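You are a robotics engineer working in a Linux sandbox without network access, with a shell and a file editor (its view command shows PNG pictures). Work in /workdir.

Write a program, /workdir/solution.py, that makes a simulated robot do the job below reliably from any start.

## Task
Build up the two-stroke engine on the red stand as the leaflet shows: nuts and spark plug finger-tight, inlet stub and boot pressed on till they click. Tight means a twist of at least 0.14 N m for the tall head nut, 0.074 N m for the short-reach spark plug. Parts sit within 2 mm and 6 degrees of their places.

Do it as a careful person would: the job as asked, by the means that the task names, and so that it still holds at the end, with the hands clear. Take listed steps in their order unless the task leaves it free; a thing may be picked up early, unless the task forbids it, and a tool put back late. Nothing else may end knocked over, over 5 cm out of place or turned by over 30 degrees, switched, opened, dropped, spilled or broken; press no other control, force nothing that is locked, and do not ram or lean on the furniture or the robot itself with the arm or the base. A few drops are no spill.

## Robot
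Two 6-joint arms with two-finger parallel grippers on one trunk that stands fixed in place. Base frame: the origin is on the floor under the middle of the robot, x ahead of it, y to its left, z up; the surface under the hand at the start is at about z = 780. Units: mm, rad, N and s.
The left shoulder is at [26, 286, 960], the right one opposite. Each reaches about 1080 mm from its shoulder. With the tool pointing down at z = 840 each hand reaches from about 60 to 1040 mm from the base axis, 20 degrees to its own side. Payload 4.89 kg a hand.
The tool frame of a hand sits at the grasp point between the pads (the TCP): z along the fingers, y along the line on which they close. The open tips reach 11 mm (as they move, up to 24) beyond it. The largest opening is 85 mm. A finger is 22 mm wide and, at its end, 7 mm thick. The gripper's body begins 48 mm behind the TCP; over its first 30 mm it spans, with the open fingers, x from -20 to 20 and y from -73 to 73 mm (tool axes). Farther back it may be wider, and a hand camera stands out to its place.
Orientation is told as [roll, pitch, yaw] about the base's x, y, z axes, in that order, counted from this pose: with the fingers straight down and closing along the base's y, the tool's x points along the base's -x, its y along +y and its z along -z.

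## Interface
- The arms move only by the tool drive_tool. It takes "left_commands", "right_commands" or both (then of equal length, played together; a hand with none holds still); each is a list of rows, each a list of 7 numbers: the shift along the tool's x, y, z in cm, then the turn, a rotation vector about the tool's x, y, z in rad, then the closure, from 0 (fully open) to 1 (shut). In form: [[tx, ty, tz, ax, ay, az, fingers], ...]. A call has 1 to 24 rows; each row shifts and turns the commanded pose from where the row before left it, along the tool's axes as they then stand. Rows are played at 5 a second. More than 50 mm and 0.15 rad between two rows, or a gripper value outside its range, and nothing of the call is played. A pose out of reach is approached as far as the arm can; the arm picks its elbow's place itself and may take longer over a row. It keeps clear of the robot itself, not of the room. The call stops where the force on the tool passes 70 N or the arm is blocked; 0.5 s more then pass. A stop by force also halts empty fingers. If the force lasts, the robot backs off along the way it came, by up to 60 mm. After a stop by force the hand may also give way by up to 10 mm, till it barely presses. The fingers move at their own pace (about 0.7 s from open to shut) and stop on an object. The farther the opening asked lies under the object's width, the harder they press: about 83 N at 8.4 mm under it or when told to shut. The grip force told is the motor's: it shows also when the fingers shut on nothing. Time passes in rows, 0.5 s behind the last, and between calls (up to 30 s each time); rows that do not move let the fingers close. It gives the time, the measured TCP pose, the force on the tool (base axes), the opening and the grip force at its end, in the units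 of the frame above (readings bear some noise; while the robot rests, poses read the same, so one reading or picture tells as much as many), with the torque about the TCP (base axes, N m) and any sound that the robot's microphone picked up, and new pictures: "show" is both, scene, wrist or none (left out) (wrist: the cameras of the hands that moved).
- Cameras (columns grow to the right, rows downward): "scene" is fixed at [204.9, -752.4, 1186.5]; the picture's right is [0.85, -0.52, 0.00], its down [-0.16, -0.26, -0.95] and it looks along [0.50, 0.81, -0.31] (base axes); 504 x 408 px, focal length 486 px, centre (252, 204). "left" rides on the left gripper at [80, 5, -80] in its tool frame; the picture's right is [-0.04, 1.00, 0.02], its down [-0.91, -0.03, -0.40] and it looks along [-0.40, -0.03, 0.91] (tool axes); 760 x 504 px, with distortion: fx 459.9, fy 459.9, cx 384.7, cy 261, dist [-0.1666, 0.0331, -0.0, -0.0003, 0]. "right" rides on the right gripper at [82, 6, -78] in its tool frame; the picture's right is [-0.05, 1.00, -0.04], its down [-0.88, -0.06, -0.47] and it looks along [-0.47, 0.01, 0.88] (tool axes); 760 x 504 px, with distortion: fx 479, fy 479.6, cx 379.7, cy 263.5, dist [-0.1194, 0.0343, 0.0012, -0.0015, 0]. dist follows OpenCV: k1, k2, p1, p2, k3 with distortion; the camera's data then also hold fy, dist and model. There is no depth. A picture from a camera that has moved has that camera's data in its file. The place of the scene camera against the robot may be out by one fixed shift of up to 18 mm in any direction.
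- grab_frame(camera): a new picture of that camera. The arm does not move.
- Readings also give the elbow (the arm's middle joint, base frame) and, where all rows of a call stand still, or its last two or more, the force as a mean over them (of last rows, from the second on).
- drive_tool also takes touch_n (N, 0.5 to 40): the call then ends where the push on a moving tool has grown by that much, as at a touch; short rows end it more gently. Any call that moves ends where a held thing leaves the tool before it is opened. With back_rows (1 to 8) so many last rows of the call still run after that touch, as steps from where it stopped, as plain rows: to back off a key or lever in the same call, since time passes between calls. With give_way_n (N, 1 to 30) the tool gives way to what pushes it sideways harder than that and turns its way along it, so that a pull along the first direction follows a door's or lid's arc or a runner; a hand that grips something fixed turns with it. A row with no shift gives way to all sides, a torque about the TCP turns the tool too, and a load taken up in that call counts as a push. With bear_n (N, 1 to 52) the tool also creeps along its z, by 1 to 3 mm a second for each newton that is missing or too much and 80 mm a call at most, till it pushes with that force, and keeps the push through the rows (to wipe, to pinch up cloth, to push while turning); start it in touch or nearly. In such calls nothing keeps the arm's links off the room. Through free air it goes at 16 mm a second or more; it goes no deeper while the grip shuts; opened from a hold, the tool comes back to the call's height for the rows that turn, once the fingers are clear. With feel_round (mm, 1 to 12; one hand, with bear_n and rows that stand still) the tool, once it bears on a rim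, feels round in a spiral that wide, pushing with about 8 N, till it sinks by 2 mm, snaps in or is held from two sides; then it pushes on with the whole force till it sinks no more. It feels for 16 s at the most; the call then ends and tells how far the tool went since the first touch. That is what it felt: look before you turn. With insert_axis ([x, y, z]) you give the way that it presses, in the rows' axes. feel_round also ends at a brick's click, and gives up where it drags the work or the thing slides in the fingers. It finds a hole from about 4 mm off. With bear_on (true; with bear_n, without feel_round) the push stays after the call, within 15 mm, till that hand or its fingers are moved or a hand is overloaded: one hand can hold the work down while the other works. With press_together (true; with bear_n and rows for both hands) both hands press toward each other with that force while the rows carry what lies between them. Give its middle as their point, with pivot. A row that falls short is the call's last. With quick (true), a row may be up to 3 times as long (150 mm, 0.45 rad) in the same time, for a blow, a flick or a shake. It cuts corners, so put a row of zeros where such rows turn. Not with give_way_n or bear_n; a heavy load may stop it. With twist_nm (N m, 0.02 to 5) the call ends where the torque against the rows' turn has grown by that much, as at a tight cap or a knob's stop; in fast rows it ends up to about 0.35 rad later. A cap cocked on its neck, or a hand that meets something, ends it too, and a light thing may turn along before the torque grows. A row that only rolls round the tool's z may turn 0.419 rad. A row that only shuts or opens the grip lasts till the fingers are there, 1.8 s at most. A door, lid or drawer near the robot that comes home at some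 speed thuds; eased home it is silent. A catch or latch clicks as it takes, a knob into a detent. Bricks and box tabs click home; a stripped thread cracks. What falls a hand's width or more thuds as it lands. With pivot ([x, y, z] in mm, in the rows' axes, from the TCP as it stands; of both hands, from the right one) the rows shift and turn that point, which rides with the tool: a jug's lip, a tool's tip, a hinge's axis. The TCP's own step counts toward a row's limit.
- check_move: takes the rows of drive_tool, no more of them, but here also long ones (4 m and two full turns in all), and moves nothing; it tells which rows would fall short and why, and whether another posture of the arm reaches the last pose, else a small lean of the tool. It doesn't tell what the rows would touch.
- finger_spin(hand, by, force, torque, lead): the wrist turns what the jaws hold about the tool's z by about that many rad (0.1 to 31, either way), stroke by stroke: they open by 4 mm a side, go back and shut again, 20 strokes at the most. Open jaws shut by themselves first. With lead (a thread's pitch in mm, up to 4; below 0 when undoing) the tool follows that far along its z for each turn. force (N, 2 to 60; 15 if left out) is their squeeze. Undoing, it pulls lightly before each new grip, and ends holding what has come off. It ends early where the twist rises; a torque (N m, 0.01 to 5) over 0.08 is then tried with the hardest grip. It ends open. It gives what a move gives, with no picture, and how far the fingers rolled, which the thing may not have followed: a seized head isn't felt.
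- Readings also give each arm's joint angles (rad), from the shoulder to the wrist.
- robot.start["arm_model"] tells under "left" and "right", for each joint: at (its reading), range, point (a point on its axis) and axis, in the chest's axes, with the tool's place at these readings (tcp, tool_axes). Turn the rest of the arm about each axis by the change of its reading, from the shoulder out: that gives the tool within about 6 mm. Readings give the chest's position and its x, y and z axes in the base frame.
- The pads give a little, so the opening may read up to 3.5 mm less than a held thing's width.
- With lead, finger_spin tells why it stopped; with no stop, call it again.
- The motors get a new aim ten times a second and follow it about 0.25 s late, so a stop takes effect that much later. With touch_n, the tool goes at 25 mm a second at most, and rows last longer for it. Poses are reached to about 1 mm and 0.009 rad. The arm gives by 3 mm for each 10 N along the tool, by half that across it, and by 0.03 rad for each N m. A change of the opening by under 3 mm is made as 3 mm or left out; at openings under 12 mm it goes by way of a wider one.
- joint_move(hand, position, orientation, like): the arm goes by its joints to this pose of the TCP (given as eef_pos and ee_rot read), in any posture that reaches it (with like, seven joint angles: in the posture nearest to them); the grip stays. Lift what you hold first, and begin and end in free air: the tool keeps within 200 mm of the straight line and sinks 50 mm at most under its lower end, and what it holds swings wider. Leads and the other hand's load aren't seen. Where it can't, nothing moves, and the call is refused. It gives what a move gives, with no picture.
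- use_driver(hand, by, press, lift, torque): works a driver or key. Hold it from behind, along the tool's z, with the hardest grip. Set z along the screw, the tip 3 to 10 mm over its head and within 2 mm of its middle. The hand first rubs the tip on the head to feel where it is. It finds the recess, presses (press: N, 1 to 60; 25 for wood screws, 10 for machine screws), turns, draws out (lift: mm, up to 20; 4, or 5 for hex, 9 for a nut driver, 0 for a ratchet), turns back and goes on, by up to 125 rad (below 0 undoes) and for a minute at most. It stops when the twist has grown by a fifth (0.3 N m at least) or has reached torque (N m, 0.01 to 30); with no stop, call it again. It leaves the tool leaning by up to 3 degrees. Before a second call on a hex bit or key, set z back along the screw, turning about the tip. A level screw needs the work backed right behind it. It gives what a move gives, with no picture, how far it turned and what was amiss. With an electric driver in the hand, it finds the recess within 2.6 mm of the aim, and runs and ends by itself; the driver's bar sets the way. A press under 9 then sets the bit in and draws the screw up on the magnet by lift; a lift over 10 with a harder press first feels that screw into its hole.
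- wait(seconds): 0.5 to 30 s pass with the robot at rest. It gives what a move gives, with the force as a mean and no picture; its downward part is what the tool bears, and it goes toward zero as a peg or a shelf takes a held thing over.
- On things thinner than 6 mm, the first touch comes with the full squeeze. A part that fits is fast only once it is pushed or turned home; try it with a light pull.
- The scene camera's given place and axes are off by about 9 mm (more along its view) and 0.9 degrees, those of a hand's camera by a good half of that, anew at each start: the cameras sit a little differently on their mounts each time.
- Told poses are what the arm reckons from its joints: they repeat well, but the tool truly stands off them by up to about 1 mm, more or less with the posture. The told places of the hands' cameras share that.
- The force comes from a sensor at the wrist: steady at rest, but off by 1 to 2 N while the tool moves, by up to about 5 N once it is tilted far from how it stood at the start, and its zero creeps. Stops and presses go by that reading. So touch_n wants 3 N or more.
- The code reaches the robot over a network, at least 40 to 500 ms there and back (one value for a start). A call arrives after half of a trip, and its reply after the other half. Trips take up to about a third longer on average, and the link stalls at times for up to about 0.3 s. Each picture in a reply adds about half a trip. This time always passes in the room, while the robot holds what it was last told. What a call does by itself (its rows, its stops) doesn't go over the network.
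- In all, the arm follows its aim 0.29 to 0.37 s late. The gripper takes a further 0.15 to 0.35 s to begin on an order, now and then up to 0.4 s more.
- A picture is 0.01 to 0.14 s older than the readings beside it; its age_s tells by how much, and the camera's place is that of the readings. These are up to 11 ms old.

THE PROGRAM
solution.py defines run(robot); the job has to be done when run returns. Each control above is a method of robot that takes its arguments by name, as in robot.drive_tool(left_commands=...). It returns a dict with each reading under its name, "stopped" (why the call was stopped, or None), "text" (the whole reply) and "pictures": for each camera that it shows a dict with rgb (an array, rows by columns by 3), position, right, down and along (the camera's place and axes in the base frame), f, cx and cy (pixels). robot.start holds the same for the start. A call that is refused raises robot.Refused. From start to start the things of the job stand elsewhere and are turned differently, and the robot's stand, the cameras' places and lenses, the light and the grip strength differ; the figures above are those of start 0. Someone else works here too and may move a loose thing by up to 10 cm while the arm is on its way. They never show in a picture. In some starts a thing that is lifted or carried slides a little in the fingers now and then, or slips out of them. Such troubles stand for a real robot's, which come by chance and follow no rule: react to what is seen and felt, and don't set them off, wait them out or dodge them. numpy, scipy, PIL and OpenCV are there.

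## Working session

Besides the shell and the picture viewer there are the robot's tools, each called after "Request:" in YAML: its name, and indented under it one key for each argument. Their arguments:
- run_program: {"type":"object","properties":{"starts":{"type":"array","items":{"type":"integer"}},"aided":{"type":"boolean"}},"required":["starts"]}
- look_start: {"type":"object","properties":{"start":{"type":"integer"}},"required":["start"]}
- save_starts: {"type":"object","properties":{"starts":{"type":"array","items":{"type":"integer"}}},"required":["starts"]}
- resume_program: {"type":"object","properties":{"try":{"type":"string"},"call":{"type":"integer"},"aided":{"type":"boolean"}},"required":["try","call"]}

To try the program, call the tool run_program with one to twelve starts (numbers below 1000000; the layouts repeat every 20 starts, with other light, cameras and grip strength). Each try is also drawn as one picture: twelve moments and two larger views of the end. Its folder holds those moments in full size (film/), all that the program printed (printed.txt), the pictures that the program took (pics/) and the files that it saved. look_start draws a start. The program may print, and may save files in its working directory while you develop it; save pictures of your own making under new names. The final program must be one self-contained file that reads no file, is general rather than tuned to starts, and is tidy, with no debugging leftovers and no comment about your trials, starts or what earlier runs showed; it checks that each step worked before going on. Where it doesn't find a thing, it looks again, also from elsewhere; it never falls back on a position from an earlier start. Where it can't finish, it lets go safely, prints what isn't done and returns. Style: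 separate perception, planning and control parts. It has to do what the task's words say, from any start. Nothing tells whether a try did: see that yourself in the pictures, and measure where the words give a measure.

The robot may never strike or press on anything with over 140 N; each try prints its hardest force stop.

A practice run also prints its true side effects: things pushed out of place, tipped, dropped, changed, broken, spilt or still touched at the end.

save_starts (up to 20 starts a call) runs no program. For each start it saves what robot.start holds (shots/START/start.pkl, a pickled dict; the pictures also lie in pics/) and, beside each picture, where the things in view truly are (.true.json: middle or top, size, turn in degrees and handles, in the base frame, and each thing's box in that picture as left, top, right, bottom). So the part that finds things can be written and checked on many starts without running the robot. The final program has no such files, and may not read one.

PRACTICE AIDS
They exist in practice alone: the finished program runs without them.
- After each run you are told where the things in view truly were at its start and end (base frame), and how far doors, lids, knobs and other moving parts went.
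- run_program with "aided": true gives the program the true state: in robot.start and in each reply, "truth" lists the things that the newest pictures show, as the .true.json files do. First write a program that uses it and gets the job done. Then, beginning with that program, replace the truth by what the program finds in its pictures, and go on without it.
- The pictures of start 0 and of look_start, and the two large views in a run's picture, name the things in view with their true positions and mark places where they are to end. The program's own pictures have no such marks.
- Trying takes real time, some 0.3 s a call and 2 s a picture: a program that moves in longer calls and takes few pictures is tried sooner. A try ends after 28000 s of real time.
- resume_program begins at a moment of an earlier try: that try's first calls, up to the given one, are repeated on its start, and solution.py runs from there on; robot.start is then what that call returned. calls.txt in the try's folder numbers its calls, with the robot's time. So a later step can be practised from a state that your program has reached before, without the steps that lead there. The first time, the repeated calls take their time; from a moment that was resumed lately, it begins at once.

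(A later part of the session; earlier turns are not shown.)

```bash
cd /workdir && cat src/i_hands.py src/g_arm.py
```

```text
# =====================================================================================
# Control: handling the parts
# =====================================================================================

RUBBER = (STUB, BOOT)
STROKE = 5.2                    # turn of the wrist in one stroke
SPIN_GRIPS = {NUT: (13.0, 9.0), PLUG: (12.4, 41.0)}   # width, and height of the fingertips over the part's foot


class Moved(Setback):
    """The thing no longer lies as it did."""


@dataclass
class Load:
    """A thing in the fingers."""
    thing: Thing                # as it lay before
    grasp: Grasp
    origin: Pose                # of the tool, as it was gripped
    squeeze: float

    @property
    def points(self):
        return self.grasp.held(self.thing.kind.shape.skin)


class Fitter(Scout):
    def __init__(self, robot):
        super().__init__(robot)
        self.load = None
        self.astray = None      # a thing that has got away, as it was last known

    def holds_load(self):
        return bool(self.load) and self.arm.squeeze > min(3.0, 0.4 * self.load.squeeze) and not self.arm.emptied

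    def sight(self, thing, grasp):
        """Takes a last look at the thing from just above it. Returns where to grip it, and how deep that lies."""
        arm, bench, kind = self.arm, self.bench, thing.kind
        planned, covers = grasp.tool_at(thing.pose), bench.bodies([])
        depth = bench.relief(thing.middle, 1.0).rise(arm_points(arm.linkage, planned, grasp.width), 6)
        arm.asked_width = grasp.opening
        self.go(planned.shifted(UP * (depth + 14)))
        view = arm.picture()
        seen = look_again(thing, view, covers) if shown(thing, [view], covers) > 0.5 else replace(thing, score=0.0)
        if seen.sureness < 0.7:
            for view in self.look(thing.middle, 150 + 2 * kind.radius, STRAIGHT_DOWN, 1):
                seen = look_again(thing, view, covers)
            if seen.sureness < 0.9:
                bench.doubt(thing)
                self.astray = thing
                raise Moved(f"the {kind.name} is gone from its place")
            arm.asked_width = grasp.opening
            self.go(planned.shifted(UP * (depth + 14)))
        tool, thing.pose = following(planned, thing, seen), seen.pose
        if norm(tool.p - planned.p) > 4 or norm(turn_vector(tool.R.T @ planned.R)) > 0.3:
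            raise Moved(f"the {kind.name} has moved")
        return tool, depth

    def take(self, thing, grasp):
        arm, kind = self.arm, thing.kind
        tool, depth = self.sight(thing, grasp)
        arm.settle(tool.shifted(UP * (depth + 3)))
        for _ in range(3):
            if arm.pose.p[2] > tool.p[2] + 0.5:
                arm.move(tool, 4.0, touch_n=4)
        if arm.pose.p[2] > tool.p[2] + 2:
            raise Setback(f"the fingers don't get down to the {kind.name}")
        if grasp.grip.scraping:
            arm.press(6)
        if kind not in SQUEEZE or grasp.grip.scraping:
            arm.grip_lightly(grasp.width, 5.0 if kind in SQUEEZE else 2.0)
        else:
            arm.grip(grasp.width - SQUEEZE[kind])
        if kind in RUBBER:
            arm.drive(arm.still(8))     # it gives at first, and springs back
        self.lift(thing, grasp, depth + 15)

    def lift(self, thing, grasp, by):
        """Lifts the thing on which the fingers have closed."""
        arm, kind = self.arm, thing.kind
        self.bench.loose.remove(thing)
        if arm.squeeze < 1 or abs(arm.width - grasp.width) > (7 if kind in RUBBER else 3.2):
            self.astray = thing
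            raise Setback(f"the fingers missed the {kind.name}")
        held = rolled_like(kind, arm.pose.inverse() @ thing.pose, grasp.held)
        held.p[1] = grasp.held.p[1]
        self.load, arm.emptied = Load(thing, replace(grasp, held=held), arm.pose, arm.squeeze), False
        arm.rise(by, 8.0)
        self.look_in_hand()

    def fish_out(self, thing):
        """Takes a thing out of the tray's nest, which has room for one finger only, and sets it down in the open.

        That finger drags it up the nearer low wall, and the fingers close on it on top of the wall."""
        arm, bench, tray = self.arm, self.bench, self.bench.boards[TRAY].pose
        nest, skin = tray @ NEST, thing.skin
        way = nest.R[:, 1] * np.sign((thing.middle - nest.p) @ nest.R[:, 1])
        wall, beyond, depth = np.multiply((NEST_ROOM[1], NEST_ROOM[1] + NEST_WALL, NEST_DEPTH), nest.scale)
        behind, width = np.min((skin - nest.p) @ way) - 2, np.ptp(skin @ way)
        arm.asked_width = opening = beyond + 2.5 - behind
        place = nest.p + way * opening / 2 + UP * (1.5 + tip_reach(opening))
        tool = min((Pose(place, tool_axes(heading(way) + yaw)) for yaw in (ACROSS, -ACROSS)), key=arm.linkage.strain)
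        self.go(tool.shifted(way * behind + UP * (depth + 20)))
        arm.settle(tool.shifted(way * behind + UP * (depth + 10)))
        if arm.move(tool.shifted(way * behind), 3.0, touch_n=5) and arm.pose.p[2] > tool.p[2] + 6:
            raise Setback(f"the finger does not get behind the {thing.kind.name}")
        against = tool.shifted(way * (wall - width + 2))
        top = against.shifted(way * FISH[0] + UP * (depth + FISH[4]))
        rows = arm.rows(arm.pose, against, 2.5) + arm.rows(against, top, FISH[1])
        arm.asked_width = width - SQUEEZE[thing.kind]
        if FISH[3]:
            rows[-1][6] = arm.closure
        arm.drive(rows + arm.rows(top, top.shifted(way * FISH[2]), 3.01) + arm.still(3))
        thing.pose = thing.pose.shifted(way * ((arm.pose.p - thing.middle) @ way) + UP * depth)
        self.lift(thing, Grasp(Grip(width / nest.scale, 0, 0, 0, 0, 0), arm.pose.inverse() @ thing.pose, 0), 20)
        spot = bench.free_spots(thing, 1)[0][0]
        self.put_down(self.load.origin.shifted(spot - thing.pose.p), Pose(spot, thing.pose.R, nest.scale))
        self.survey_tray(tray, self.look_over(tray.p))

    def look_in_hand(self):
        """Sees how the load sits in the fingers now. Returns the picture."""
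        arm, load = self.arm, self.load
        if not self.holds_load():
            raise Setback(f"the {load.thing.kind.name} slipped out")
        view = arm.picture()
        seen = in_fingers(load.thing.kind, load.grasp.held, arm.pose, load.origin.R.T, view, self.bench.covers())
        if seen.sureness > 0.7 and load.thing.kind is not BOOT:
            load.grasp.held = seen.pose
        return view

    def let_go(self, rise):
        self.arm.grip(self.load.grasp.width + 7)
        self.load = None
        self.arm.rise(rise)

    def put_down(self, tool, rest):
        """Sets the load down gently with the hand in one pose, so that it comes to rest in the other."""
        arm, load = self.arm, self.load
        self.go(tool.shifted(UP * 32), load.points)
        arm.settle(tool.shifted(UP * 24))
        if not arm.move(tool.shifted(-UP * 6), 4.0, touch_n=4):
            raise Setback(f"there is nothing to set the {load.thing.kind.name} on")
        self.bench.loose.append(Thing(load.thing.kind, rest))
        self.let_go(30)

    def put_on(self, step, placing):
        """Carries the load over its seat, lines it up by sight, lowers it and lets go."""
        arm, bench, load = self.arm, self.bench, self.load
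        turned = Pose(UP * step.rests, bench.engine.R.T @ placing.part.R)
        meets = (step.meets - step.rests) * bench.engine.scale
        for attempt in range(3):
            self.go(load.grasp.tool_at(bench.seat(step) @ turned).shifted(UP * (meets + 14)), load.points)
            view = self.look_in_hand()
            covers = [(step.kind.shape, arm.pose @ load.grasp.held)]
            bench.follow_engine([view], bench.seat(step)(UP * step.meets), covers, 1.0 if attempt else 0.3)
            home = load.grasp.tool_at(bench.seat(step) @ turned)
            arm.settle(home.shifted(UP * (meets + 2.5)))
            height = self.lower(step, home, meets, placing.fall)
            if step.kind is WASHER and self.holds_load():
                self.look_in_hand()
                height = (arm.pose @ load.grasp.held).p[2] - bench.seat(step).p[2]
            if not self.holds_load():
                raise Setback(f"the {step.kind.name} slipped out")
            if height < max(min(meets - 1.8, placing.fall + 5), 1.6):
                return self.let_go(meets - height + 25)
            arm.rise(meets + 8 - height, 8.0)
        raise Setback(f"the {step.kind.name} does not go on")

    def lower(self, step, home, meets, fall):
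        """Lowers the load toward the tool's home pose, feeling past what is in the way. Returns the height left."""
        arm = self.arm

        def height():
            return arm.pose.p[2] - home.p[2]

        for _ in range(12):
            entering = height() > meets - 4
            end = max(fall - 1, meets - 6) if entering else fall - 1
            stopped = arm.rise(end - height(), 2.0 if entering else 5.0, touch_n=4.5)
            before = height()
            if before < fall + 1 or before < min(fall + 3, meets - 2.5) or not self.holds_load():
                break
            if stopped:
                arm.press(8)
                if height() > before - 1:
                    arm.press(8, feel_round=3.5)
                if height() > before - 1 and before < meets - 5:
                    arm.press(25)
                if height() > before - 1:
                    break
        if step.kind is BASE_GASKET:
            arm.rise(1.5)
            arm.jiggle(1.3)     # its corners tend to catch on the dowels
        elif step.pushed and fall < 1 and height() < 5 and self.holds_load():
            arm.press(step.pushed)
        return height()

    def press_on(self, step, height):
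        """Presses the part home with the fingertips, from this height over its seat."""
        arm, seat = self.arm, self.bench.seat(step)
        grasp = Planner(self.bench, step, arm.linkage).pressing()
        if not grasp:
            raise Setback(f"there is no room to press on the {step.kind.name}")
        tool = grasp.tool_at(seat)
        above = max(height, step.meets - step.kind.height) * seat.scale + 6
        arm.asked_width = grasp.width
        self.go(tool.shifted(UP * (above + 4)))
        arm.settle(tool.shifted(UP * above))
        arm.move(tool.shifted(-UP * 3), 5.0, touch_n=5)
        for force in (20, 38, 52) if step.clicks else (step.pushed or 8,):
            if not (step.clicks and arm.clicked) and arm.pose.p[2] > tool.p[2] - 6:
                arm.press(force)
        if step.clicks and not arm.clicked and arm.pose.p[2] > tool.p[2] - 6:
            arm.move(tool.shifted(-UP * 19), 2.0)
        self.go(tool.shifted(UP * (above + 10)))
        if step.clicks and not arm.clicked:
            raise Setback(f"the {step.kind.name} did not click")

    def screw_home(self, step, height):
        """Runs the part down its thread from this height over its seat, and tightens it."""
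        arm, seat = self.arm, self.bench.seat(step)
        width, tips, height = np.multiply([*SPIN_GRIPS[step.kind], height], seat.scale)
        place = seat.p + UP * (tips + tip_reach(width))
        wound_back = Pose(place, arm.linkage.neutral(place, -UP)[0] @ turn_z(-STROKE / 2))
        arm.asked_width = width + 8
        self.go(wound_back.shifted(UP * (height + step.kind.height - tips + 12)))
        arm.settle(wound_back.shifted(UP * (height + step.kind.height - tips + 5)))
        if arm.move(wound_back.shifted(UP * height), 4.0, touch_n=6):
            raise Setback(f"the fingers don't get round the {step.kind.name}")
        for _ in range(14):
            arm.settle(wound_back.shifted(UP * height))
            arm.grip(width - 5)
            if arm.squeeze < 3:
                raise Setback(f"the {step.kind.name} is not on its thread")
            snug = arm.roll(STROKE, step.pitch, twist_nm=0.12)
            arm.grip(width + 7)
            turned = arm.linkage.roll(arm.pose) + STROKE / 2
            height = max(0.0, height - step.pitch * turned / (2 * np.pi))
            arm.roll(STROKE / 2 - turned if snug else -turned)
            if snug and arm.tighten(step.pitch, step.torque):
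                return arm.rise(step.kind.height - tips + 15)
            if snug:
                arm.roll(-STROKE / 2 - arm.linkage.roll(arm.pose))
        raise Setback(f"the {step.kind.name} does not get tight")

    def free_hand(self):
        """After a setback: lifts the hand clear, and puts back what it still holds."""
        arm = self.arm
        if self.holds_load():
            with suppress(Setback):
                arm.rise(15, 8.0)
                return self.put_down(self.load.origin, self.load.thing.pose)
        if self.load:
            self.astray, self.load = Thing(self.load.thing.kind, arm.pose @ self.load.grasp.held), None
        arm.grip(arm.width + 8)
        arm.rise(25, 10.0)


# =====================================================================================
# Control: one arm
# =====================================================================================

class Setback(Exception):
    """Something did not go as planned; it may be tried again."""


class Arm:
    def __init__(self, robot, side):
        self.robot, self.side = robot, side
        self.mount = Mount()
        self.linkage = Linkage(robot.start["arm_model"][side], robot.start["chest position"])
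        self.reply = robot.start
        self.asked_width = min(self.width, OPEN)
        self.clicked = False        # whether a click has been heard
        self.emptied = False        # whether a held thing has left the fingers
        view = View(robot.start["pictures"][side], self.mount)
        self.camera, self.focal = self.pose.inverse() @ view.pose, view.focal[0]

    def reading(self, name):
        return np.array(self.reply[f"{self.side}_{name}"], float)

    @property
    def pose(self):
        R = Rotation.from_euler("xyz", self.reading("ee_rot")).as_matrix() @ FINGERS_DOWN
        return Pose(self.reading("eef_pos"), R)

    @property
    def width(self):
        return float(self.reading("width"))

    @property
    def squeeze(self):
        return float(self.reading("finger_force"))

    @property
    def closure(self):
        return 1 - self.asked_width / OPEN

    def rows(self, start, goal, step=45.0, angle=0.14):
        """Rows that carry the tool along a straight line."""
        spin, shift = turn_vector(start.R.T @ goal.R), goal.p - start.p
        count = int(np.ceil(max(norm(shift) / step, norm(spin) / angle, 1)))
        return [[*((start.R @ turn(spin * k / count)).T @ shift / count / 10), *(spin / count), self.closure]
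                for k in range(count)]

    def still(self, count):
        return [[0.0] * 6 + [self.closure]] * count

    def drive(self, rows, **options):
        """Plays the rows. Returns why they were stopped, or None."""
        for first in range(0, len(rows), 24):
            commands = np.array(rows[first:first + 24], float).tolist()
            self.reply = self.robot.drive_tool(**{f"{self.side}_commands": commands}, **options)
            self.clicked |= bool(re.search(r"heard:.*(snap|click)", self.reply["text"]))
            stopped = self.reply["stopped"]
            if stopped and "left the tool" in stopped:
                self.reply = self.robot.wait(seconds=1.5)   # rubber that gives in the grip only seems to have left
                self.emptied |= self.squeeze < 6
            if stopped:
                return stopped

    def move(self, goal, step=45.0, **options):
        return self.drive(self.rows(self.pose, goal, step), **options)

    def rise(self, by, step=25.0, **options):
        return self.move(self.pose.shifted(UP * by), step, **options)

    def settle(self, goal):
        """Goes to a pose close by, as exactly as the arm can."""
        for _ in range(4):
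            self.move(goal, 15.0)
            miss = goal.p - self.pose.p
            if norm(miss[:2]) < 0.35 and abs(miss[2]) < 1:
                return
        if norm(miss) > 2.5:
            raise Setback("the hand does not get to its place")

    def swing(self, goals, step=45.0):
        """Moves through free air, turning the hand the way that its last joint allows. Returns why it was stopped."""
        rows, at = [], self.pose
        for goal in goals:
            if norm(goal.p - at.p) + 100 * norm(turn_vector(goal.R.T @ at.R)) > 1 or goal is goals[-1]:
                for pose in self.linkage.between(at, goal, step):
                    rows += self.rows(at, pose, 49.0, 0.148)
                    at = pose
                rows += self.still(1)
        return self.drive(rows)

    def jiggle(self, radius):
        """Circles twice on the level."""
        ring = [self.pose.shifted(turn_z(angle)[:, 0] * radius) for angle in np.arange(16) * np.pi / 4]
        self.drive([self.rows(a, b)[0] for a, b in zip([self.pose] + ring, ring + [self.pose])])

    def press(self, force, **options):
        """Bears straight down with this force."""
        self.drive(self.still(5), bear_n=force, insert_axis=(-UP @ self.pose.R).tolist(), **options)

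    def roll(self, angle, lead=0.0, step=0.41, **options):
        """Turns about the tool's own axis, advancing by `lead` for each turn."""
        count = int(np.ceil(abs(angle) / step + 1e-6))
        row = [0, 0, lead * angle / (2 * np.pi) / count / 10, 0, 0, angle / count, self.closure]
        return self.drive([row] * count, **options)

    def grip(self, width):
        self.asked_width = float(np.clip(width, 0, OPEN))
        self.drive(self.still(1))

    def grip_lightly(self, width, force):
        """Closes on a thing a little further each time, till the pads bear on it with about this force."""
        asked, least, most = width + 0.6, 0.6 * force, 1.55 * force
        for _ in range(40):
            self.grip(asked)
            if least < self.squeeze < most:
                return
            asked, most = (asked + 0.25, most * 1.15) if self.squeeze > least else (asked - 0.2, most)
            if asked < width - 3:
                break
            self.grip(asked + 5)
        raise Setback("the fingers get no light hold")

    def tighten(self, pitch, torque):
        """Turns what is between the fingers till it resists with this torque. Returns whether it did."""
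        self.reply = self.robot.finger_spin(hand=self.side, by=4.0, force=25, torque=torque, lead=pitch)
        self.asked_width = min(self.width, OPEN)
        return "torque asked" in (self.reply["stopped"] or "")

    def picture(self):
        view = View(self.robot.grab_frame(camera=self.side)["pictures"][self.side], self.mount)
        mask_hand(view, self.pose, self.width)
        return view
```

```bash
cd /workdir && cat src/f_steps.py src/f_room.py
```

```text
# =====================================================================================
# Planning: the leaflet's steps, and how to take each part to its seat
# =====================================================================================

@dataclass(eq=False)
class Step:
    """One part to be put on. Heights are those of the part's foot over its seat."""
    kind: Kind
    seat: tuple                 # in the engine's frame
    meets: float                # height at which it meets the stud, spigot or hole that guides it
    rests: float = 0.0          # height at which it stays till it is pressed or turned home
    may_fall: float = 0.0       # how far it may slide down by itself, where the fingers can't follow
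    slack: float = 3.0          # height at which it may seem to stand when it has been pressed down again
    pushed: float = 0.0         # force with which it is pushed onto its seat before the fingers let go
    on: Kind = CRANKCASE        # the part that centres it
    pitch: float = 0.0          # of its thread
    torque: float = 0.0         # N m; well over the least that counts as tight
    clicks: bool = False


STEPS = [
    Step(REED, (INLET[0], 0, 55), 25, may_fall=16, pushed=8),
    Step(STUB, (INLET[0], 0, 84), 11, rests=1.3, on=REED, clicks=True),
    *[Step(DOWEL, (x, y, 87), 103, may_fall=90, pushed=18) for x, y in STUDS[:2]],
    Step(BASE_GASKET, (0, 0, 92), 98, may_fall=40, slack=10),
    Step(BARREL, (0, 0, 80.2), 96.8, pushed=15),
    Step(HEAD_GASKET, (0, 0, 159.2), 30.8, may_fall=12),
    Step(HEAD, (0, 0, 160.4), 29.6),
    *[Step(WASHER, (x, y, 178.4), 11.6, may_fall=9.0) for x, y in STUDS],
    *[Step(NUT, (x, y, 180), 10, rests=5.4, pitch=1.0, torque=0.26) for x, y in STUDS],
    Step(PLUG, (0, 0, 161.3), 10.3, rests=7.4, on=HEAD, pitch=1.25, torque=0.16),
    Step(BOOT, (0, 0, 197.4), 24.9, rests=1.5, on=PLUG, clicks=True),
]


@dataclass(frozen=True)
class Grip:
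    """A way to hold a part, told by a spot on its axis (or in its wall) that comes between the pads."""
    width: float
    angle: float                # between the fingers and the axis; the camera is on the low side if above 0
    height: float               # of the spot over the part's foot
    past: float                 # how far the tips go past the spot
    aside: float                # how far the spot lies toward the camera
    cost: float
    sides: int = 24             # from how many sides round the axis it can be taken
    wall: float = 0.0           # the spot's distance from the axis
    endwise: bool = False       # whether the pads press on the part's two ends
    phase: float = 0.0          # where round the axis the first of its sides is
    scraping: bool = False      # whether the tips' corners scrape a flat thing off the ground; that is a weak hold


def grips(width, angles, heights, pasts, asides=(0,), cost=0.0, wall=0.0, **rest):
    """Every mix of these choices, with the camera on either side. Later choices cost more."""
    found = []
    for choice in product(*map(enumerate, (angles, heights, pasts, asides))):
        ranks, (angle, height, past, aside) = zip(*choice)
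        for sign in (1, -1):
            extra = 0.5 * sum(ranks) + 0.3 * (sign * angle < 0)
            found.append(Grip(width, sign * angle, height, past, sign * aside, cost + extra, wall=sign * wall, **rest))


ACROSS = np.pi / 2
GASKET_GRIPS = (grips(76, [0], [0], [3.2], sides=4) + grips(76, [0.25, 0.45], [0], [4], cost=1.5, sides=4)
                + [Grip(76, -1.0, 3.6, 3.3, -8, 3.0, sides=4, scraping=True)])
GRIPS = {
    REED: grips(21.7, [0], [33], [2.5]) + grips(21.7, [0.6, 1.0], [35], [3.5], [7], 1.0)
    + grips(46, [0, 0.6, 0.9, 1.25, 2.3], [27], [4], [0, 7], 1.5, sides=2)
    + grips(40, [0, 0.6, 0.9, 1.25, 2.3], [27], [4], [0, 7], 1.5, sides=2, phase=ACROSS),
    STUB: grips(30.6, [0], [17, 24], [5], [0, 6]) + grips(30.6, [0.5, 0.85, 1.1], [22], [4], cost=1.0)
    + grips(30.6, [ACROSS, 2.3], [16], [4], cost=2.0) + grips(32, [ACROSS], [16], [0], cost=2.0, endwise=True),
    DOWEL: grips(9.9, [0.5], [10.5, 11.5], [2.5], [4, 7]) + grips(9.9, [0], [9, 12], [3], [0, 7], 1.0)
    + grips(9.9, [1.25, ACROSS], [9], [1.5], cost=1.0) + grips(14, [ACROSS], [7], [1], [0, 7], 2.0, endwise=True),
    BASE_GASKET: GASKET_GRIPS,
    BARREL: grips(24.4, [0], [59], [4], sides=4, wall=29.8) + grips(24.4, [0.3, 0.45], [66], [4], cost=1.5, sides=4, wall=29.8),
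    HEAD_GASKET: GASKET_GRIPS,
    HEAD: grips(22.9, [0], [17], [4], sides=2, wall=30.8) + grips(22.9, [0.3, 0.45], [19], [4], cost=1.5, sides=2, wall=30.8),
    WASHER: grips(15, [0], [0], [2], [0, 4, 7]) + [Grip(15, -1.0, 3.6, 3.3, -8, 3.0, scraping=True)],
    NUT: grips(14, [0, 0.5], [14], [5, 2], [0, 7]) + grips(14, [1.25, 1.07], [10, 13, 15.5], [1.5])
    + grips(14, [ACROSS], [10], [1.5], [0, 8, -8, 13, -13], 1.0) + grips(14, [2.07, 2.3], [7], [1], cost=1.5)
    + grips(20, [ACROSS], [10], [1, -2.5], [0, 7], 1.5, endwise=True),
    PLUG: grips(12.4, [0], [46], [6]) + grips(12.4, [1.07, 0.85, 1.25], [42, 47], [4, 1.5])
    + grips(12.4, [ACROSS], [40], [2], [0, 8], 1.5) + grips(23, [ACROSS], [22], [3], [0, 7, -7], 2.0)
    + grips(61, [ACROSS], [30.5], [3], [0, 7], 3.0, endwise=True),
    BOOT: grips(19, [0], [38], [6]) + grips(19, [1.07, 0.85, 1.25], [33, 37], [4, 1.5])
    + grips(20.6, [ACROSS, 2.07, 2.3], [20, 10, 32], [3], cost=1.5) + grips(44, [ACROSS], [22], [2], [0, 7], 2.0, endwise=True),
}
SQUEEZE = {STUB: 4.5, BOOT: 5, HEAD_GASKET: 3, BARREL: 12, HEAD: 12, REED: 7, DOWEL: 8, WASHER: 7, NUT: 8, PLUG: 8}
PRESSES = {                     # how the fingertips bear on a part's top to press it down
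    REED: grips(12, [0], [40], [0]),
    STUB: grips(20, [0], [32], [0]),
    DOWEL: grips(7.2, [0.5, 0.7], [14], [0], [0, -4]),
    BASE_GASKET: grips(52, [0, 0.3], [1.2], [0], sides=4),
    BARREL: grips(44, [0, 0.3], [79], [0], sides=4),
    HEAD_GASKET: grips(46, [0, 0.3], [1.2], [0], sides=4),
    HEAD: grips(46, [0, 0.3], [23.6], [0], sides=4),
    WASHER: grips(7.5, [0], [1.6], [0]),
    BOOT: grips(0, [0], [44], [0]),
}
CRAMP = {7: 0.0, 4: 0.3, 2.5: 0.8, 1.5: 2.0, 0.5: 5.0, 0: 9.0, -1.5: 20.0}   # cost of having so many mm to spare


@dataclass
class Grasp:
    grip: Grip
    held: Pose                  # the part in the tool's frame
    cost: float
    opening: float = OPEN

    @property
    def width(self):
        return self.grip.width * self.held.scale

    def tool_at(self, part):
        tool = part @ self.held.inverse()
        return Pose(tool.p, tool.R)


@dataclass
class Placing:
    part: Pose
    fall: float                 # how far over that pose the fingers have to let go
    cost: float


@dataclass
class Transfer:
    cost: float = np.inf
    thing: Thing = None
    grasp: Grasp = None
    placing: Placing = None
    to_seat: bool = True


def cheapest(options, default=None):
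    return min(options, key=lambda option: option.cost, default=default)


def by_cost(options):
    return sorted(options, key=lambda option: option.cost)


def grasps(thing, choices):
    """The ways to put these grips on the thing from above with the fingers closing about level, the best first."""
    pose, found = thing.pose, []
    for grip in choices:
        first = heading(pose.R[2]) if grip.sides > 4 else grip.phase
        for k in range(grip.sides):
            R = tool_axes(first + 2 * np.pi * k / grip.sides, grip.angle) @ turn_z(ACROSS * grip.endwise)
            _, closing, down = (pose.R @ R)[2]
            if abs(closing) < 0.36 and down < (-0.4 if grip.scraping else -0.6):
                spot = (UP * grip.height + grip.wall * R[:, 1]) * pose.scale
                tool = Pose(spot - R @ [grip.aside, 0, tip_reach(grip.width * pose.scale) - grip.past], R)
                cost = grip.cost + 12 * abs(closing) + 3 * (1 + down) * grip.endwise
                found.append(Grasp(grip, replace(tool.inverse(), scale=pose.scale), cost))
    return by_cost(found)


def with_room(grasp, thing, linkage, relief, gaps=(8, 4)):
    """The grasp with the opening that fits where the thing lies, and what that costs; None if there is no room."""
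    tool, found = grasp.tool_at(thing.pose), []
    if linkage.reaches(tool) and linkage.reaches(tool.shifted(UP * 40)):
        shut = arm_points(linkage, tool, grasp.width)
        for gap, extra in zip(gaps, (0.0, 0.8)):
            opening = min(grasp.width + gap, OPEN)
            points = arm_points(linkage, tool, opening)
            for margin, cramp in CRAMP.items():
                if relief.rise(points, margin) < 0.6 and relief.rise(shut, min(margin, 0)) < 0.6:
                    found.append(replace(grasp, opening=opening, cost=grasp.cost + extra + cramp + linkage.strain(tool)))
                    break
    return cheapest(found)


def placings(grasp, poses, may_fall, linkage, relief):
    """Those of the poses to which the part can be taken when it is held so."""
    for pose in poses:
        tool = grasp.tool_at(pose)
        above = tool.shifted(UP * (relief.heights(pose.p[None], 40)[0] + 15 - pose.p[2]))
        if linkage.reaches(tool) and linkage.reaches(above):
            points = arm_points(linkage, tool, min(grasp.width + 7, OPEN))
            least = max(0.0, relief.rise(arm_points(linkage, tool, grasp.width)))
            strain = linkage.strain(above) + 10 * max(0.0, tool.axis[2] + 0.4)
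            for margin in (7, 4, 2.5, 1.5):
                fall = max(least, relief.rise(points, margin))
                if fall <= may_fall + 0.6:
                    yield Placing(pose, fall, CRAMP[margin] + 0.12 * fall + strain)


def following(tool, before, after):
    """The tool's pose for a thing that turns out to lie otherwise."""
    R = rolled_like(before.kind, after.pose, before.pose).R @ before.pose.R.T
    return Pose(after.middle + R @ (tool.p - before.middle), R @ tool.R)


def turned_about(pose, middle, count):
    """The pose, turned in so many even steps about the upright through a point."""
    turns = [turn_z(2 * np.pi * k / count) for k in range(count)]
    return [Pose(middle - R @ middle, R) @ pose for R in turns]


class Planner:
    """Chooses, for one step and one arm, which thing to take, how, and where to."""

    def __init__(self, bench, step, linkage, failed=()):
        self.bench, self.step, self.linkage, self.failed = bench, step, linkage, failed
        seat = bench.seat(step).shifted(UP * step.rests * bench.engine.scale)
        self.seats = turned_about(seat, seat.p, step.kind.folds or 24)
        self.relief = bench.relief(seat.p, 0.5)
        self._placings = {}

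    def grasps(self, thing):
        """The ways to take the thing; grips that have failed in this step count as worse."""
        return by_cost(replace(grasp, cost=grasp.cost + 1.5 * self.failed.count(grasp.grip))
                       for grasp in grasps(thing, GRIPS[thing.kind]))

    def pressing(self):
        """How to put the fingertips on the seated part; None if there is no room for that."""
        part = Thing(self.step.kind, self.bench.seat(self.step).shifted(UP * 2))
        options = (with_room(grasp, part, self.linkage, self.relief, (0,)) for grasp in grasps(part, PRESSES[part.kind]))
        return cheapest(filter(None, options))

    def placing(self, grasp):
        return cheapest(placings(grasp, self.seats, self.step.may_fall * self.bench.engine.scale, self.linkage, self.relief))

    def direct(self, thing, relief):
        """The best way to take the thing straight to its seat."""
        best = Transfer()
        for grasp in self.grasps(thing):
            key = (grasp.grip, tuple(grasp.held.R[0].round(2)) if thing.kind.folds else None)
            if grasp.cost >= best.cost:
                break
            if key not in self._placings:
                self._placings[key] = not grasp.grip.scraping and self.placing(grasp)
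            placing = self._placings[key]
            grasp = placing and grasp.cost + placing.cost < best.cost and with_room(grasp, thing, self.linkage, relief)
            if grasp and grasp.cost + placing.cost < best.cost:
                best = Transfer(grasp.cost + placing.cost, thing, grasp)
        return replace(best, placing=self.placing(best.grasp)) if best.grasp else best

    def detour(self, thing):
        """The best way to move the thing to a free spot, from which it is easier to take."""
        kind, relief = thing.kind, self.bench.relief(thing.middle, 0.5, thing)
        options = by_cost(filter(None, (with_room(grasp, thing, self.linkage, relief) for grasp in self.grasps(thing))))
        tilt = min(np.radians(kind.tilts), key=lambda tilt: abs(tilt - min(thing.pose.tilt, ACROSS)))
        moves, spots = [], self.bench.free_perches(thing) if kind in PERCHES else self.bench.free_spots(thing, 3)
        for grasp, (spot, crowding) in product(options[:3], spots):
            side = grasp.held.R[2] if grasp.grip.angle else -thing.pose.R[2]
            rest = resting(kind, turn_y(tilt) @ turn_z(-heading(side)), thing.pose.scale).shifted(spot)
            ways = [cheapest(placings(grasp, [pose], 1.5, self.linkage, relief)) for pose in turned_about(rest, spot, 8)]
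            moves += [Transfer(2.0 + grasp.cost + crowding + way.cost, thing, grasp, way, False) for way in ways if way]
        moves = by_cost(moves)[:16]
        if kind is self.step.kind:
            for move in moves:
                move.cost += self.direct(Thing(kind, move.placing.part), relief).cost
        return cheapest([Transfer(), *moves])

    def choose(self):
        things = self.bench.of_kind(self.step.kind)
        best = cheapest([self.direct(thing, self.bench.relief(thing.middle, 0.5, thing)) for thing in things], Transfer())
        for thing in things:
            if best.cost > 5 and thing.kind not in (BARREL, HEAD):
                best = cheapest([best, self.detour(thing)])
        for thing, other in product(things, self.bench.loose):
            if best.cost > 7 and 0 < norm(other.middle - thing.middle) < 70 and len(other.kind.tilts) > 1:
                best = cheapest([best, self.clearing(thing, other)])
        return best

    def clearing(self, thing, other):
        """Moves another thing out of the way of the one that is wanted."""
        freed = self.direct(thing, self.bench.relief(thing.middle, 0.5, thing, other))
        if freed.cost > 4.5:
            return Transfer()
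        detour = self.detour(other)
        return replace(detour, cost=detour.cost + freed.cost)


# =====================================================================================
# Planning: room for the hand
# =====================================================================================

class Relief:
    """The heights of all that stands on the bench, on a square grid round a centre."""

    def __init__(self, table_z, bodies, centre, cell, known=None, cells=1200):
        self.cell, self.origin = cell, centre[:2] - cell * cells / 2
        heights = np.full((cells, cells), table_z, np.float32)
        for corners in sorted((pose(c) for shape, pose in bodies for c in shape.corners), key=lambda c: c[:, 2].max()):
            self._fill(heights, corners, corners[:, 2].max())
        if known is not None:
            # Away from the ground that has been looked over, tall things may stand.
            away = cv2.distanceTransform(self._fill(np.ones((cells, cells), np.uint8), known, 0), cv2.DIST_L2, 3)
            heights = np.maximum(heights, np.float32(table_z) + np.clip(2 * (away * cell - 90), 0, 300))
        self._grown = {0: heights}

    def _fill(self, image, points, value):
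        outline = np.round((points[:, :2] - self.origin) / self.cell * 16).astype(np.int32)
        return cv2.fillConvexPoly(image, cv2.convexHull(outline), float(value), shift=4)

    def heights(self, points, margin=0):
        """The height under each point, with every outline grown (or shrunk) by the margin."""
        if margin not in self._grown:
            size = 2 * round(abs(margin) / self.cell) + 1
            form = cv2.MORPH_ELLIPSE if size < 60 else cv2.MORPH_RECT
            reshape = cv2.dilate if margin > 0 else cv2.erode
            self._grown[margin] = reshape(self._grown[0], cv2.getStructuringElement(form, (size, size)))
        heights = self._grown[margin]
        columns, rows = np.clip(np.round((points[:, :2] - self.origin) / self.cell), 0, len(heights) - 1).astype(int).T
        return heights[rows, columns]

    def rise(self, points, margin=0):
        """How far the points would have to be raised to be clear."""
        return float(np.max(self.heights(points, margin) - points[:, 2]))


def box_points(low, high, spacing):
    points = np.array(list(product(*(np.linspace(a, b, int((b - a) / spacing) + 2) for a, b in zip(low, high)))))
    return points[(np.isclose(points, low) | np.isclose(points, high)).any(1)]


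@lru_cache(maxsize=None)
def hand_points(width):
    """Points on the gripper and its camera, in the tool's frame."""
    finger = np.vstack([box_points((-half, near, back), (half, far, tip), spacing)
                        for (half, near, far, back, tip), spacing in zip(finger_boxes(width), (2, 2.5, 4, 4))])
    bevel = np.abs(finger[:, 0]) + finger[:, 2] > tip_reach(width) + 9.4
    body = [np.c_[disc(78, sides=60), np.full(60, z)] for z in range(-80, -200, -8)]
    return np.vstack([finger[~bevel], finger[~bevel] * [1, -1, 1], *body, box_points((40, -22, -120), (66, 22, -92), 4),
                      box_points((64, -24, -115), (108, 28, -66), 4)])


def arm_points(linkage, pose, width):
    return np.vstack([pose(hand_points(round(width))), linkage.knuckles(pose)])


def route(linkage, relief, start, goal, width, carried):
    """Poses that lead up, across and down to the goal, well over all that stands in between."""
    level = 18 + max(pose.p[2] + relief.rise(np.vstack([arm_points(linkage, pose, width), pose(carried)]), 16)
                     for pose in [start, *linkage.between(start, goal, 15.0)])
    return [pose.shifted(UP * max(0.0, level - pose.p[2])) for pose in (start, goal)] + [goal]


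def viewpoints(linkage, relief, camera, target, distance, angles):
    """Free tool poses that turn the camera on the target, one for each pair of a yaw and a lean that can be had."""
    outward = heading(target - linkage.base)
    for yaw, lean in angles:
        R = tool_axes(outward + yaw, lean)
        for factor in (1.0, 1.12, 1.25, 1.4):
            pose = Pose(target - R @ camera(unit([0, -0.12, 1]) * distance * factor), R)
            if linkage.reaches(pose) and relief.rise(arm_points(linkage, pose, OPEN), 16) < -10:
                yield pose
                break
```

```bash
cd /workdir && cat src/e_search.py src/d_fit.py
```

```text
# =====================================================================================
# Perception: finding things
# =====================================================================================

def grid(centre, reach, step):
    """Level places in a rectangle round the centre."""
    xs, ys = (np.arange(-(r // step), r // step + 1) * step for r in np.broadcast_to(reach, 2))
    return centre + np.stack(np.meshgrid(xs, ys, [0.0]), -1).reshape(-1, 3)


def resting(kind, R, scale, perch=0.0):
    """The pose in which a thing, turned so, rests on level ground with its middle over the origin."""
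    pose = Pose(-R @ kind.middle * scale, R, scale)
    return pose.shifted(UP * (perch * scale - pose(kind.shape.skin)[:, 2].min()))


def stances(kind, scale):
    """All the ways in which a thing may stand or lie."""
    poses = []
    for tilt in np.radians(kind.tilts):
        sector = 2 * np.pi if tilt else 2 * np.pi / kind.folds if kind.folds else 0.0
        count = max(1, round(sector * (kind.height / 2 if tilt else kind.radius) / (1.5 * kind.step)))
        for perch in kind.perches:
            poses += [resting(kind, turn_z(sector * k / count) @ turn_y(tilt), scale, perch) for k in range(count)]
    return poses


def busiest(kind, places, views, share):
    """That share of the places at which the pictures show the most edges."""
    total, seen = np.zeros(len(places)), np.full(len(places), 0.3)
    for view in views:
        pixels = view.project(places + kind.middle)
        size = int(max(2 * kind.radius, kind.height) * view.focal[0] / norm(places.mean(0) - view.pose.p)) + 3
        total += np.sqrt(np.abs(sample(cv2.blur(norm(view.edges) ** 2, (size, size)), pixels))) * view.sees(pixels)
        seen += view.sees(pixels)
    return places[np.argsort(-total / seen)[:max(5000, int(share * len(places)))]]


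def sweep(shape, poses, places, views, step, count):
    """Tries every pose at every place, and returns the best few, no two of them close together."""
    scores = np.zeros((len(places), len(poses)))
    seen = np.full(len(places), 0.7)
    tiles = np.unique((places[:, :2] - places[:, :2].min(0)) // 130, axis=0, return_inverse=True)[1].ravel()
    for view in views:
        grain = view.grain(round(max(1.0, 0.6 * step * view.focal[0] / norm(places.mean(0) - view.pose.p)), 1))
        inside = view.sees(view.project(places))
        seen += inside
        for tile in np.unique(tiles[inside]):
            members = np.flatnonzero(inside & (tiles == tile))
            middle = places[members].mean(0)
            for k, pose in enumerate(poses):
                points, tangents = shape.outline_from(pose.inverse()(view.pose.p - middle), shape.detail)
                points, ahead = pose(points), pose(points + tangents)
                angles = 2 * heading((view.project(middle + ahead) - view.project(middle + points)).T)
                found = sample(grain, view.project(places[members, None] + points))
                scores[members, k] -= (found[..., 0] @ np.cos(angles) + found[..., 1] @ np.sin(angles)) / len(points)
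    best, rating = scores.argmax(1), scores.max(1) / seen
    found = []
    while len(found) < count and rating.max() > 0:
        k = rating.argmax()
        found.append(poses[best[k]].shifted(places[k]))
        rating[norm(places - places[k]) < 2.5 * step] = 0
    return found


def rated(kind, pose, views, covers=()):
    return Thing(kind, pose, support(kind.shape, pose, views, covers) * likeness(kind, pose, views))


def best_of(things):
    return max(things, key=lambda thing: thing.score)


def rolled(kind, pose):
    """The pose, and for a hexagon also the one that has corners where the first has flats."""
    return [pose @ Pose(np.zeros(3), turn_z(np.radians(twist))) for twist in (0, *kind.twists * (not kind.folds))]


def rolled_like(kind, pose, other):
    """The pose; but for a thing that may be rolled any way about its axis, rolled as in the other pose."""
    return pose if kind.folds else replace(pose, R=turn_between(other.axis, pose.axis) @ other.R)


def refine(kind, guess, views, covers=(), rise=2.0, tilt=0.05, reaches=(8, 5, 3, 2, 2)):
    """The thing that the pictures show near the guessed pose."""
    doubt = leeway((4, 4, rise), (tilt, tilt, 0.2))
    return rated(kind, fit(kind.shape, guess, views, doubt, covers, reaches), views, covers)


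def right_way_round(thing, views, covers=(), **how):
    """Chooses among the poses in which the thing would look nearly the same."""
    kind = thing.kind
    lying = bool(abs(thing.pose.axis[2]) < 0.7)
    for across, angles in ((True, (-20, 20) * lying), (True, (180,) * kind.two_ended), (False, kind.twists)):
        pose = thing.pose
        hinge = pose.axis if not across else unit(np.cross(UP, pose.axis)) if lying else pose.R[:, 1]
        guesses = [nudged(pose, np.r_[0, 0, 0, hinge * angle, 0], kind.middle) for angle in np.radians(angles)]
        thing = best_of([thing] + [refine(kind, guess, views, covers, **how) for guess in guesses])
    return thing


def grounded(thing, ground_z, views, covers):
    """The thing at rest on level ground, unless the pictures clearly show it otherwise."""
    kind, pose = thing.kind, thing.pose
    tilt = min(np.radians(kind.tilts), key=lambda tilt: abs(tilt - pose.tilt))
    R = turn(unit(np.cross(UP, pose.axis)) * (tilt - pose.tilt)) @ pose.R
    rest = resting(kind, R, pose.scale).shifted(at_height(thing.middle, ground_z))
    level = refine(kind, rest, views, covers, rise=0.02, tilt=0.001)
    if kind.height > 20 or abs(rest(kind.middle)[2] - thing.middle[2]) > 3:
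        level = refine(kind, Pose(thing.middle - R @ kind.middle * pose.scale, R, pose.scale), views, covers, tilt=0.0)
    return level if level.score > 0.88 * thing.score else thing


def polished(thing, views, covers):
    """The thing after a finer search round about, which sets a fit right that has latched onto the wrong edges."""
    kind = thing.kind
    poses = [Pose(UP * z, turn_z(yaw)) @ thing.pose.shifted(-thing.middle)
             for z in (-6, -3, 0, 3, 6) for yaw in (-0.12, -0.06, 0, 0.06, 0.12)]
    guesses = sweep(kind.shape, poses, grid(thing.middle, 9, 1.5), views, 2, 3)
    return best_of([thing] + [refine(kind, guess, views, covers, reaches=(3, 2, 2, 2)) for guess in guesses])


def candidates(kind, places, views, scale, count, covers=()):
    """The likeliest things of a kind that rest at any of these places."""
    places = busiest(kind, places, views, 0.3)
    guesses = sweep(kind.shape, stances(kind, scale), places, views, kind.step, 6 * count + round(220 / kind.radius) + 1)
    things = sorted((refine(kind, guess, views, covers) for guess in guesses), key=lambda thing: -thing.score)
    things = [right_way_round(thing, views, covers) for thing in things[:count + 1 + round(16 / kind.radius + 0.5)]]
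    return [right_way_round(polished(thing, views, covers), views, covers) for thing in things]


def overlap(one, other):
    """Whether the two things would have to share some space."""
    def within(a, b):
        core = a.pose(a.kind.middle + 0.7 * (a.kind.shape.skin - a.kind.middle))
        return np.mean(b.kind.shape.distance(b.pose.inverse()(core)) < -1) > 0.35
    return within(one, other) or within(other, one) or (one.kind is other.kind and norm(one.middle - other.middle) < 8)


def shown(thing, views, covers):
    """The share of the thing's edges that other bodies leave in sight."""
    return len(edge_scores(thing.kind.shape, thing.pose, views, covers)) / len(edge_scores(thing.kind.shape, thing.pose, views))


def credited(thing, ground, views, covers, doubted):
    """The thing, scored lower where it would be mostly hidden, sunk, afloat, or where a close look has found nothing."""
    sunk, afloat = ground.rise(thing.skin, -8) > 3, ground.rise(thing.skin, 4) < -4 - max(thing.kind.perches)
    doubts = sunk + afloat + sum(overlap(thing, other) for other in doubted)
    return replace(thing, score=thing.score * min(1.0, 0.4 + shown(thing, views, covers)) * 0.7 ** doubts)


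def pick_out(wanted, seen, known):
    """The surest of the things seen, up to so many of each kind, leaving out those known already."""
    found = []
    for thing in sorted(seen, key=lambda thing: -thing.sureness):
        room = sum(other.kind is thing.kind for other in found) < wanted[thing.kind]
        if room and not any(overlap(thing, other) for other in [*found, *known]):
            found.append(thing)
    return found


def look_again(thing, view, covers):
    """The thing as one close picture shows it, if it has stayed within a finger's breadth of where it was."""
    kind, pose = thing.kind, thing.pose
    variants = rolled(kind, pose)
    rocking = 0.03 * (len(variants) > 1)
    doubt = leeway((3, 3, 0.0), (rocking, rocking, 0.2 * bool(kind.folds or rocking or pose.tilt > 0.3)))
    centred = [variant.shifted(-thing.middle) for variant in variants]
    guesses = variants + sweep(kind.shape, centred, grid(thing.middle, 12, 1), [view], 1, 4)
    poses = [fit(kind.shape, guess, [view], doubt, covers, (10, 7, 5, 3, 2, 2)) for guess in guesses]
    seen = best_of(rated(kind, pose, [view], covers) for pose in poses)
    if kind.two_ended and abs(pose.axis[2]) < 0.15:
        swapped = nudged(seen.pose, np.r_[0, 0, 0, UP * np.pi, 0], kind.middle)
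        other = rated(kind, fit(kind.shape, swapped, [view], doubt, covers), [view], covers)
        return other if other.score > 1.1 * seen.score else seen
    return seen


def exhaust_side(barrel, views):
    """The barrel's pose among the four that differ only in where the exhaust is, and how clearly it wins."""
    exhaust = BARREL.shape.near(np.array([0, -75, 37]), 33)
    poses = [barrel.pose @ Pose(np.zeros(3), turn_z(k * np.pi / 2)) for k in range(4)]
    evidence = np.array([np.sum(edge_scores(exhaust, pose, views) - 0.3) for pose in poses])
    second, first = np.sort(evidence)[-2:]
    return poses[evidence.argmax()], min(2 * first, first - second)


def in_fingers(kind, held, tool, upright, view, covers):
    """The thing in the fingers, in the tool's frame. `upright` are the room's axes in that frame as it was gripped.

    One picture tells little of its distance, so it counts as turned or slid only where that fits much better."""
    def best_fit(shift, spin, slides=((0, 0, 0),)):
        doubt = block_diag(shift, guess.R * (spin, spin, 0.04 if kind.folds else 0.3), 0)
        guesses = [pose.shifted(slide) for pose in rolled(kind, guess) for slide in slides]
        poses = [fit(kind.shape, pose, [view], doubt, covers, (10, 7, 5, 3, 2, 2)) for pose in guesses]
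        return best_of(rated(kind, pose, [view], covers) for pose in poses)

    guess = tool @ held
    snug, sway = tool.R @ upright * (0.6, 0.6, 0.01), 1 / kind.radius
    options = [best_fit(snug, 0.001), best_fit(snug, sway)]
    strayed = [0.25 * max(0.0, norm(thing.middle - guess(kind.middle)) - 1) for thing in options]
    for way in (tool.axis, -UP):
        options.append(best_fit(kind.radius / 30 * np.eye(3) + 3 * np.outer(way, way), sway, np.outer((0, -6, 6, 12), way)))
    handicaps = np.array([strayed[0], strayed[1] + 0.2, 0.45, 0.45]) * (0.3 if kind.folds else 1)
    best = options[np.argmax([thing.score for thing in options] / (1 + handicaps))]
    return replace(best, pose=rolled_like(kind, tool.inverse() @ best.pose, held))


# =====================================================================================
# Perception: laying shapes over pictures
# =====================================================================================

def visible_edges(shape, pose, view, covers=()):
    """The shape's edge points in a view: places on the shape, pixels and normals in the picture."""
    points, tangents = shape.outline_from(pose.inverse()(view.pose.p))
    pixels = view.project(pose(points))
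    step = view.project(pose(points + 0.5 * tangents)) - pixels
    keep = view.sees(pixels) & (norm(step) > 0.05 * view.focal[0] / norm(pose.p - view.pose.p))
    for body, place in covers:
        inside = place.inverse()
        keep &= ~body.hides(inside(pose(points)), inside(view.pose.p))
    return points[keep], pixels[keep], unit(step[keep])[:, ::-1] * [1, -1]


def edge_offsets(view, pixels, normals, reach):
    """For each point, the distance along its normal to the most fitting edge, and how clear that is (0 to 1)."""
    steps = np.arange(-reach - 1, reach + 1.01, 0.5)
    line = pixels[:, None] + steps[None, :, None] * normals[:, None]
    along = (normals[:, ::-1] * [1, -1])[:, None]
    before, at, after = (sample(view.tones, line + k * along) for k in (-1, 0, 1))
    mean = (before + at + after) / 3
    across = np.sum((mean[:, 2:] - mean[:, :-2]) ** 2, 2)
    askew = np.sum((after - before) ** 2, 2)[:, 1:-1] / 4
    slope = np.sqrt(np.maximum(across - 3 * askew, 0))
    peak = (slope[:, 1:-1] >= slope[:, :-2]) & (slope[:, 1:-1] > slope[:, 2:])
    clarity = peak * slope[:, 1:-1] ** 2 / (slope[:, 1:-1] ** 2 + 0.04 ** 2)
    best = np.argmax(clarity * slope[:, 1:-1] ** 0.3 * np.exp(-0.5 * (steps[2:-2] / reach) ** 2), 1)
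    rows = np.arange(len(best))
    a, b, c = (np.sqrt(across[rows, best + k]) for k in range(3))
    return steps[best + 2] + 0.5 * np.clip((c - a) / (2 * (2 * b - a - c) + 1e-9), -1, 1), clarity[rows, best]


def edge_scores(shape, pose, views, covers=()):
    """For each visible point on the shape's edges, how well (0 to 1) the pictures bear it out."""
    scores = [np.zeros(8)]
    for view in views:
        _, pixels, normals = visible_edges(shape, pose, view, covers)
        if len(pixels):
            sharpness = max(0.9, 0.35 * view.focal[0] / norm(pose.p - view.pose.p))
            offsets, clarity = edge_offsets(view, pixels, normals, round(2 * sharpness))
            scores.append(clarity * np.exp(-0.5 * (offsets / sharpness) ** 2))
    return np.concatenate(scores)


def support(shape, pose, views, covers=()):
    return float(edge_scores(shape, pose, views, covers).mean())


def likeness(kind, pose, views):
    """How well (0 to 1) the colour seen there suits the kind."""
    points = pose(kind.middle + 0.8 * (kind.shape.skin[::3] - kind.middle))
    pixels = [view.project(points) for view in views]
    colours = np.vstack([sample(view.rgb, at)[view.sees(at)] for view, at in zip(views, pixels)])
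    if not len(colours):
        return 0.0
    r, g, b = np.median(colours, 0)
    tint = np.array([r - g, (r + g) / 2 - b]) / ((r + g + b) / 3 + 10)
    tint = unit(tint) * min(norm(tint), max(norm(kind.tint), 0.75))
    return float(np.exp(-(norm(tint - kind.tint) / (0.42 + 0.3 * norm(kind.tint))) ** 4))


def nudged(pose, x, about):
    """The pose shifted by x[:3], and turned by x[3:6] and scaled by exp(x[6]) about a point of its own."""
    R, scale = turn(x[3:6]) @ pose.R, pose.scale * np.exp(x[6])
    return Pose(pose(about) + x[:3] - R @ about * scale, R, scale)


def leeway(shift, spin, size=0.0, axes=np.eye(3)):
    """How far a guessed pose may be off: along three axes, about them, and in its scale."""
    return block_diag(axes * shift, axes * spin, size)


def fit(shape, guess, views, doubt, covers=(), reaches=(6, 4, 3, 2, 2), about=None):
    """Moves the shape from a guessed pose onto the pictures' edges, within the leeway `doubt`."""
    about = shape.edges[:, 0].mean(0) if about is None else about
    x = np.zeros(7)
    for reach in reaches:
        pose = nudged(guess, doubt @ x, about)
        slopes, offsets, weights = [np.zeros((1, 7))], [[0.0]], [[0.0]]
        for view in views:
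            points, pixels, normals = visible_edges(shape, pose, view, covers)
            if len(points):
                offset, clarity = edge_offsets(view, pixels, normals, reach)
                world = pose(points)
                pull = np.einsum("knj,nj->nk", view.project(world + 0.1 * np.eye(3)[:, None]) - pixels, normals) / 0.1
                arm = world - pose(about)
                slopes.append(np.c_[pull, np.cross(arm, pull), np.sum(arm * pull, 1)])
                offsets.append(offset)
                weights.append(clarity)
        slopes, offsets, weights = np.vstack(slopes) @ doubt, np.concatenate(offsets), np.concatenate(weights)
        step = np.zeros(7)
        for softness in np.array([1.0, 0.6, 0.4, 0.3, 0.25]) * reach:
            weighted = slopes.T * (weights / (1 + ((offsets - slopes @ step) / softness) ** 2) ** 2)
            step = np.linalg.solve(weighted @ slopes + 4 * np.eye(7), weighted @ offsets - 4 * x)
        x += step
    return nudged(guess, doubt @ x, about)
```

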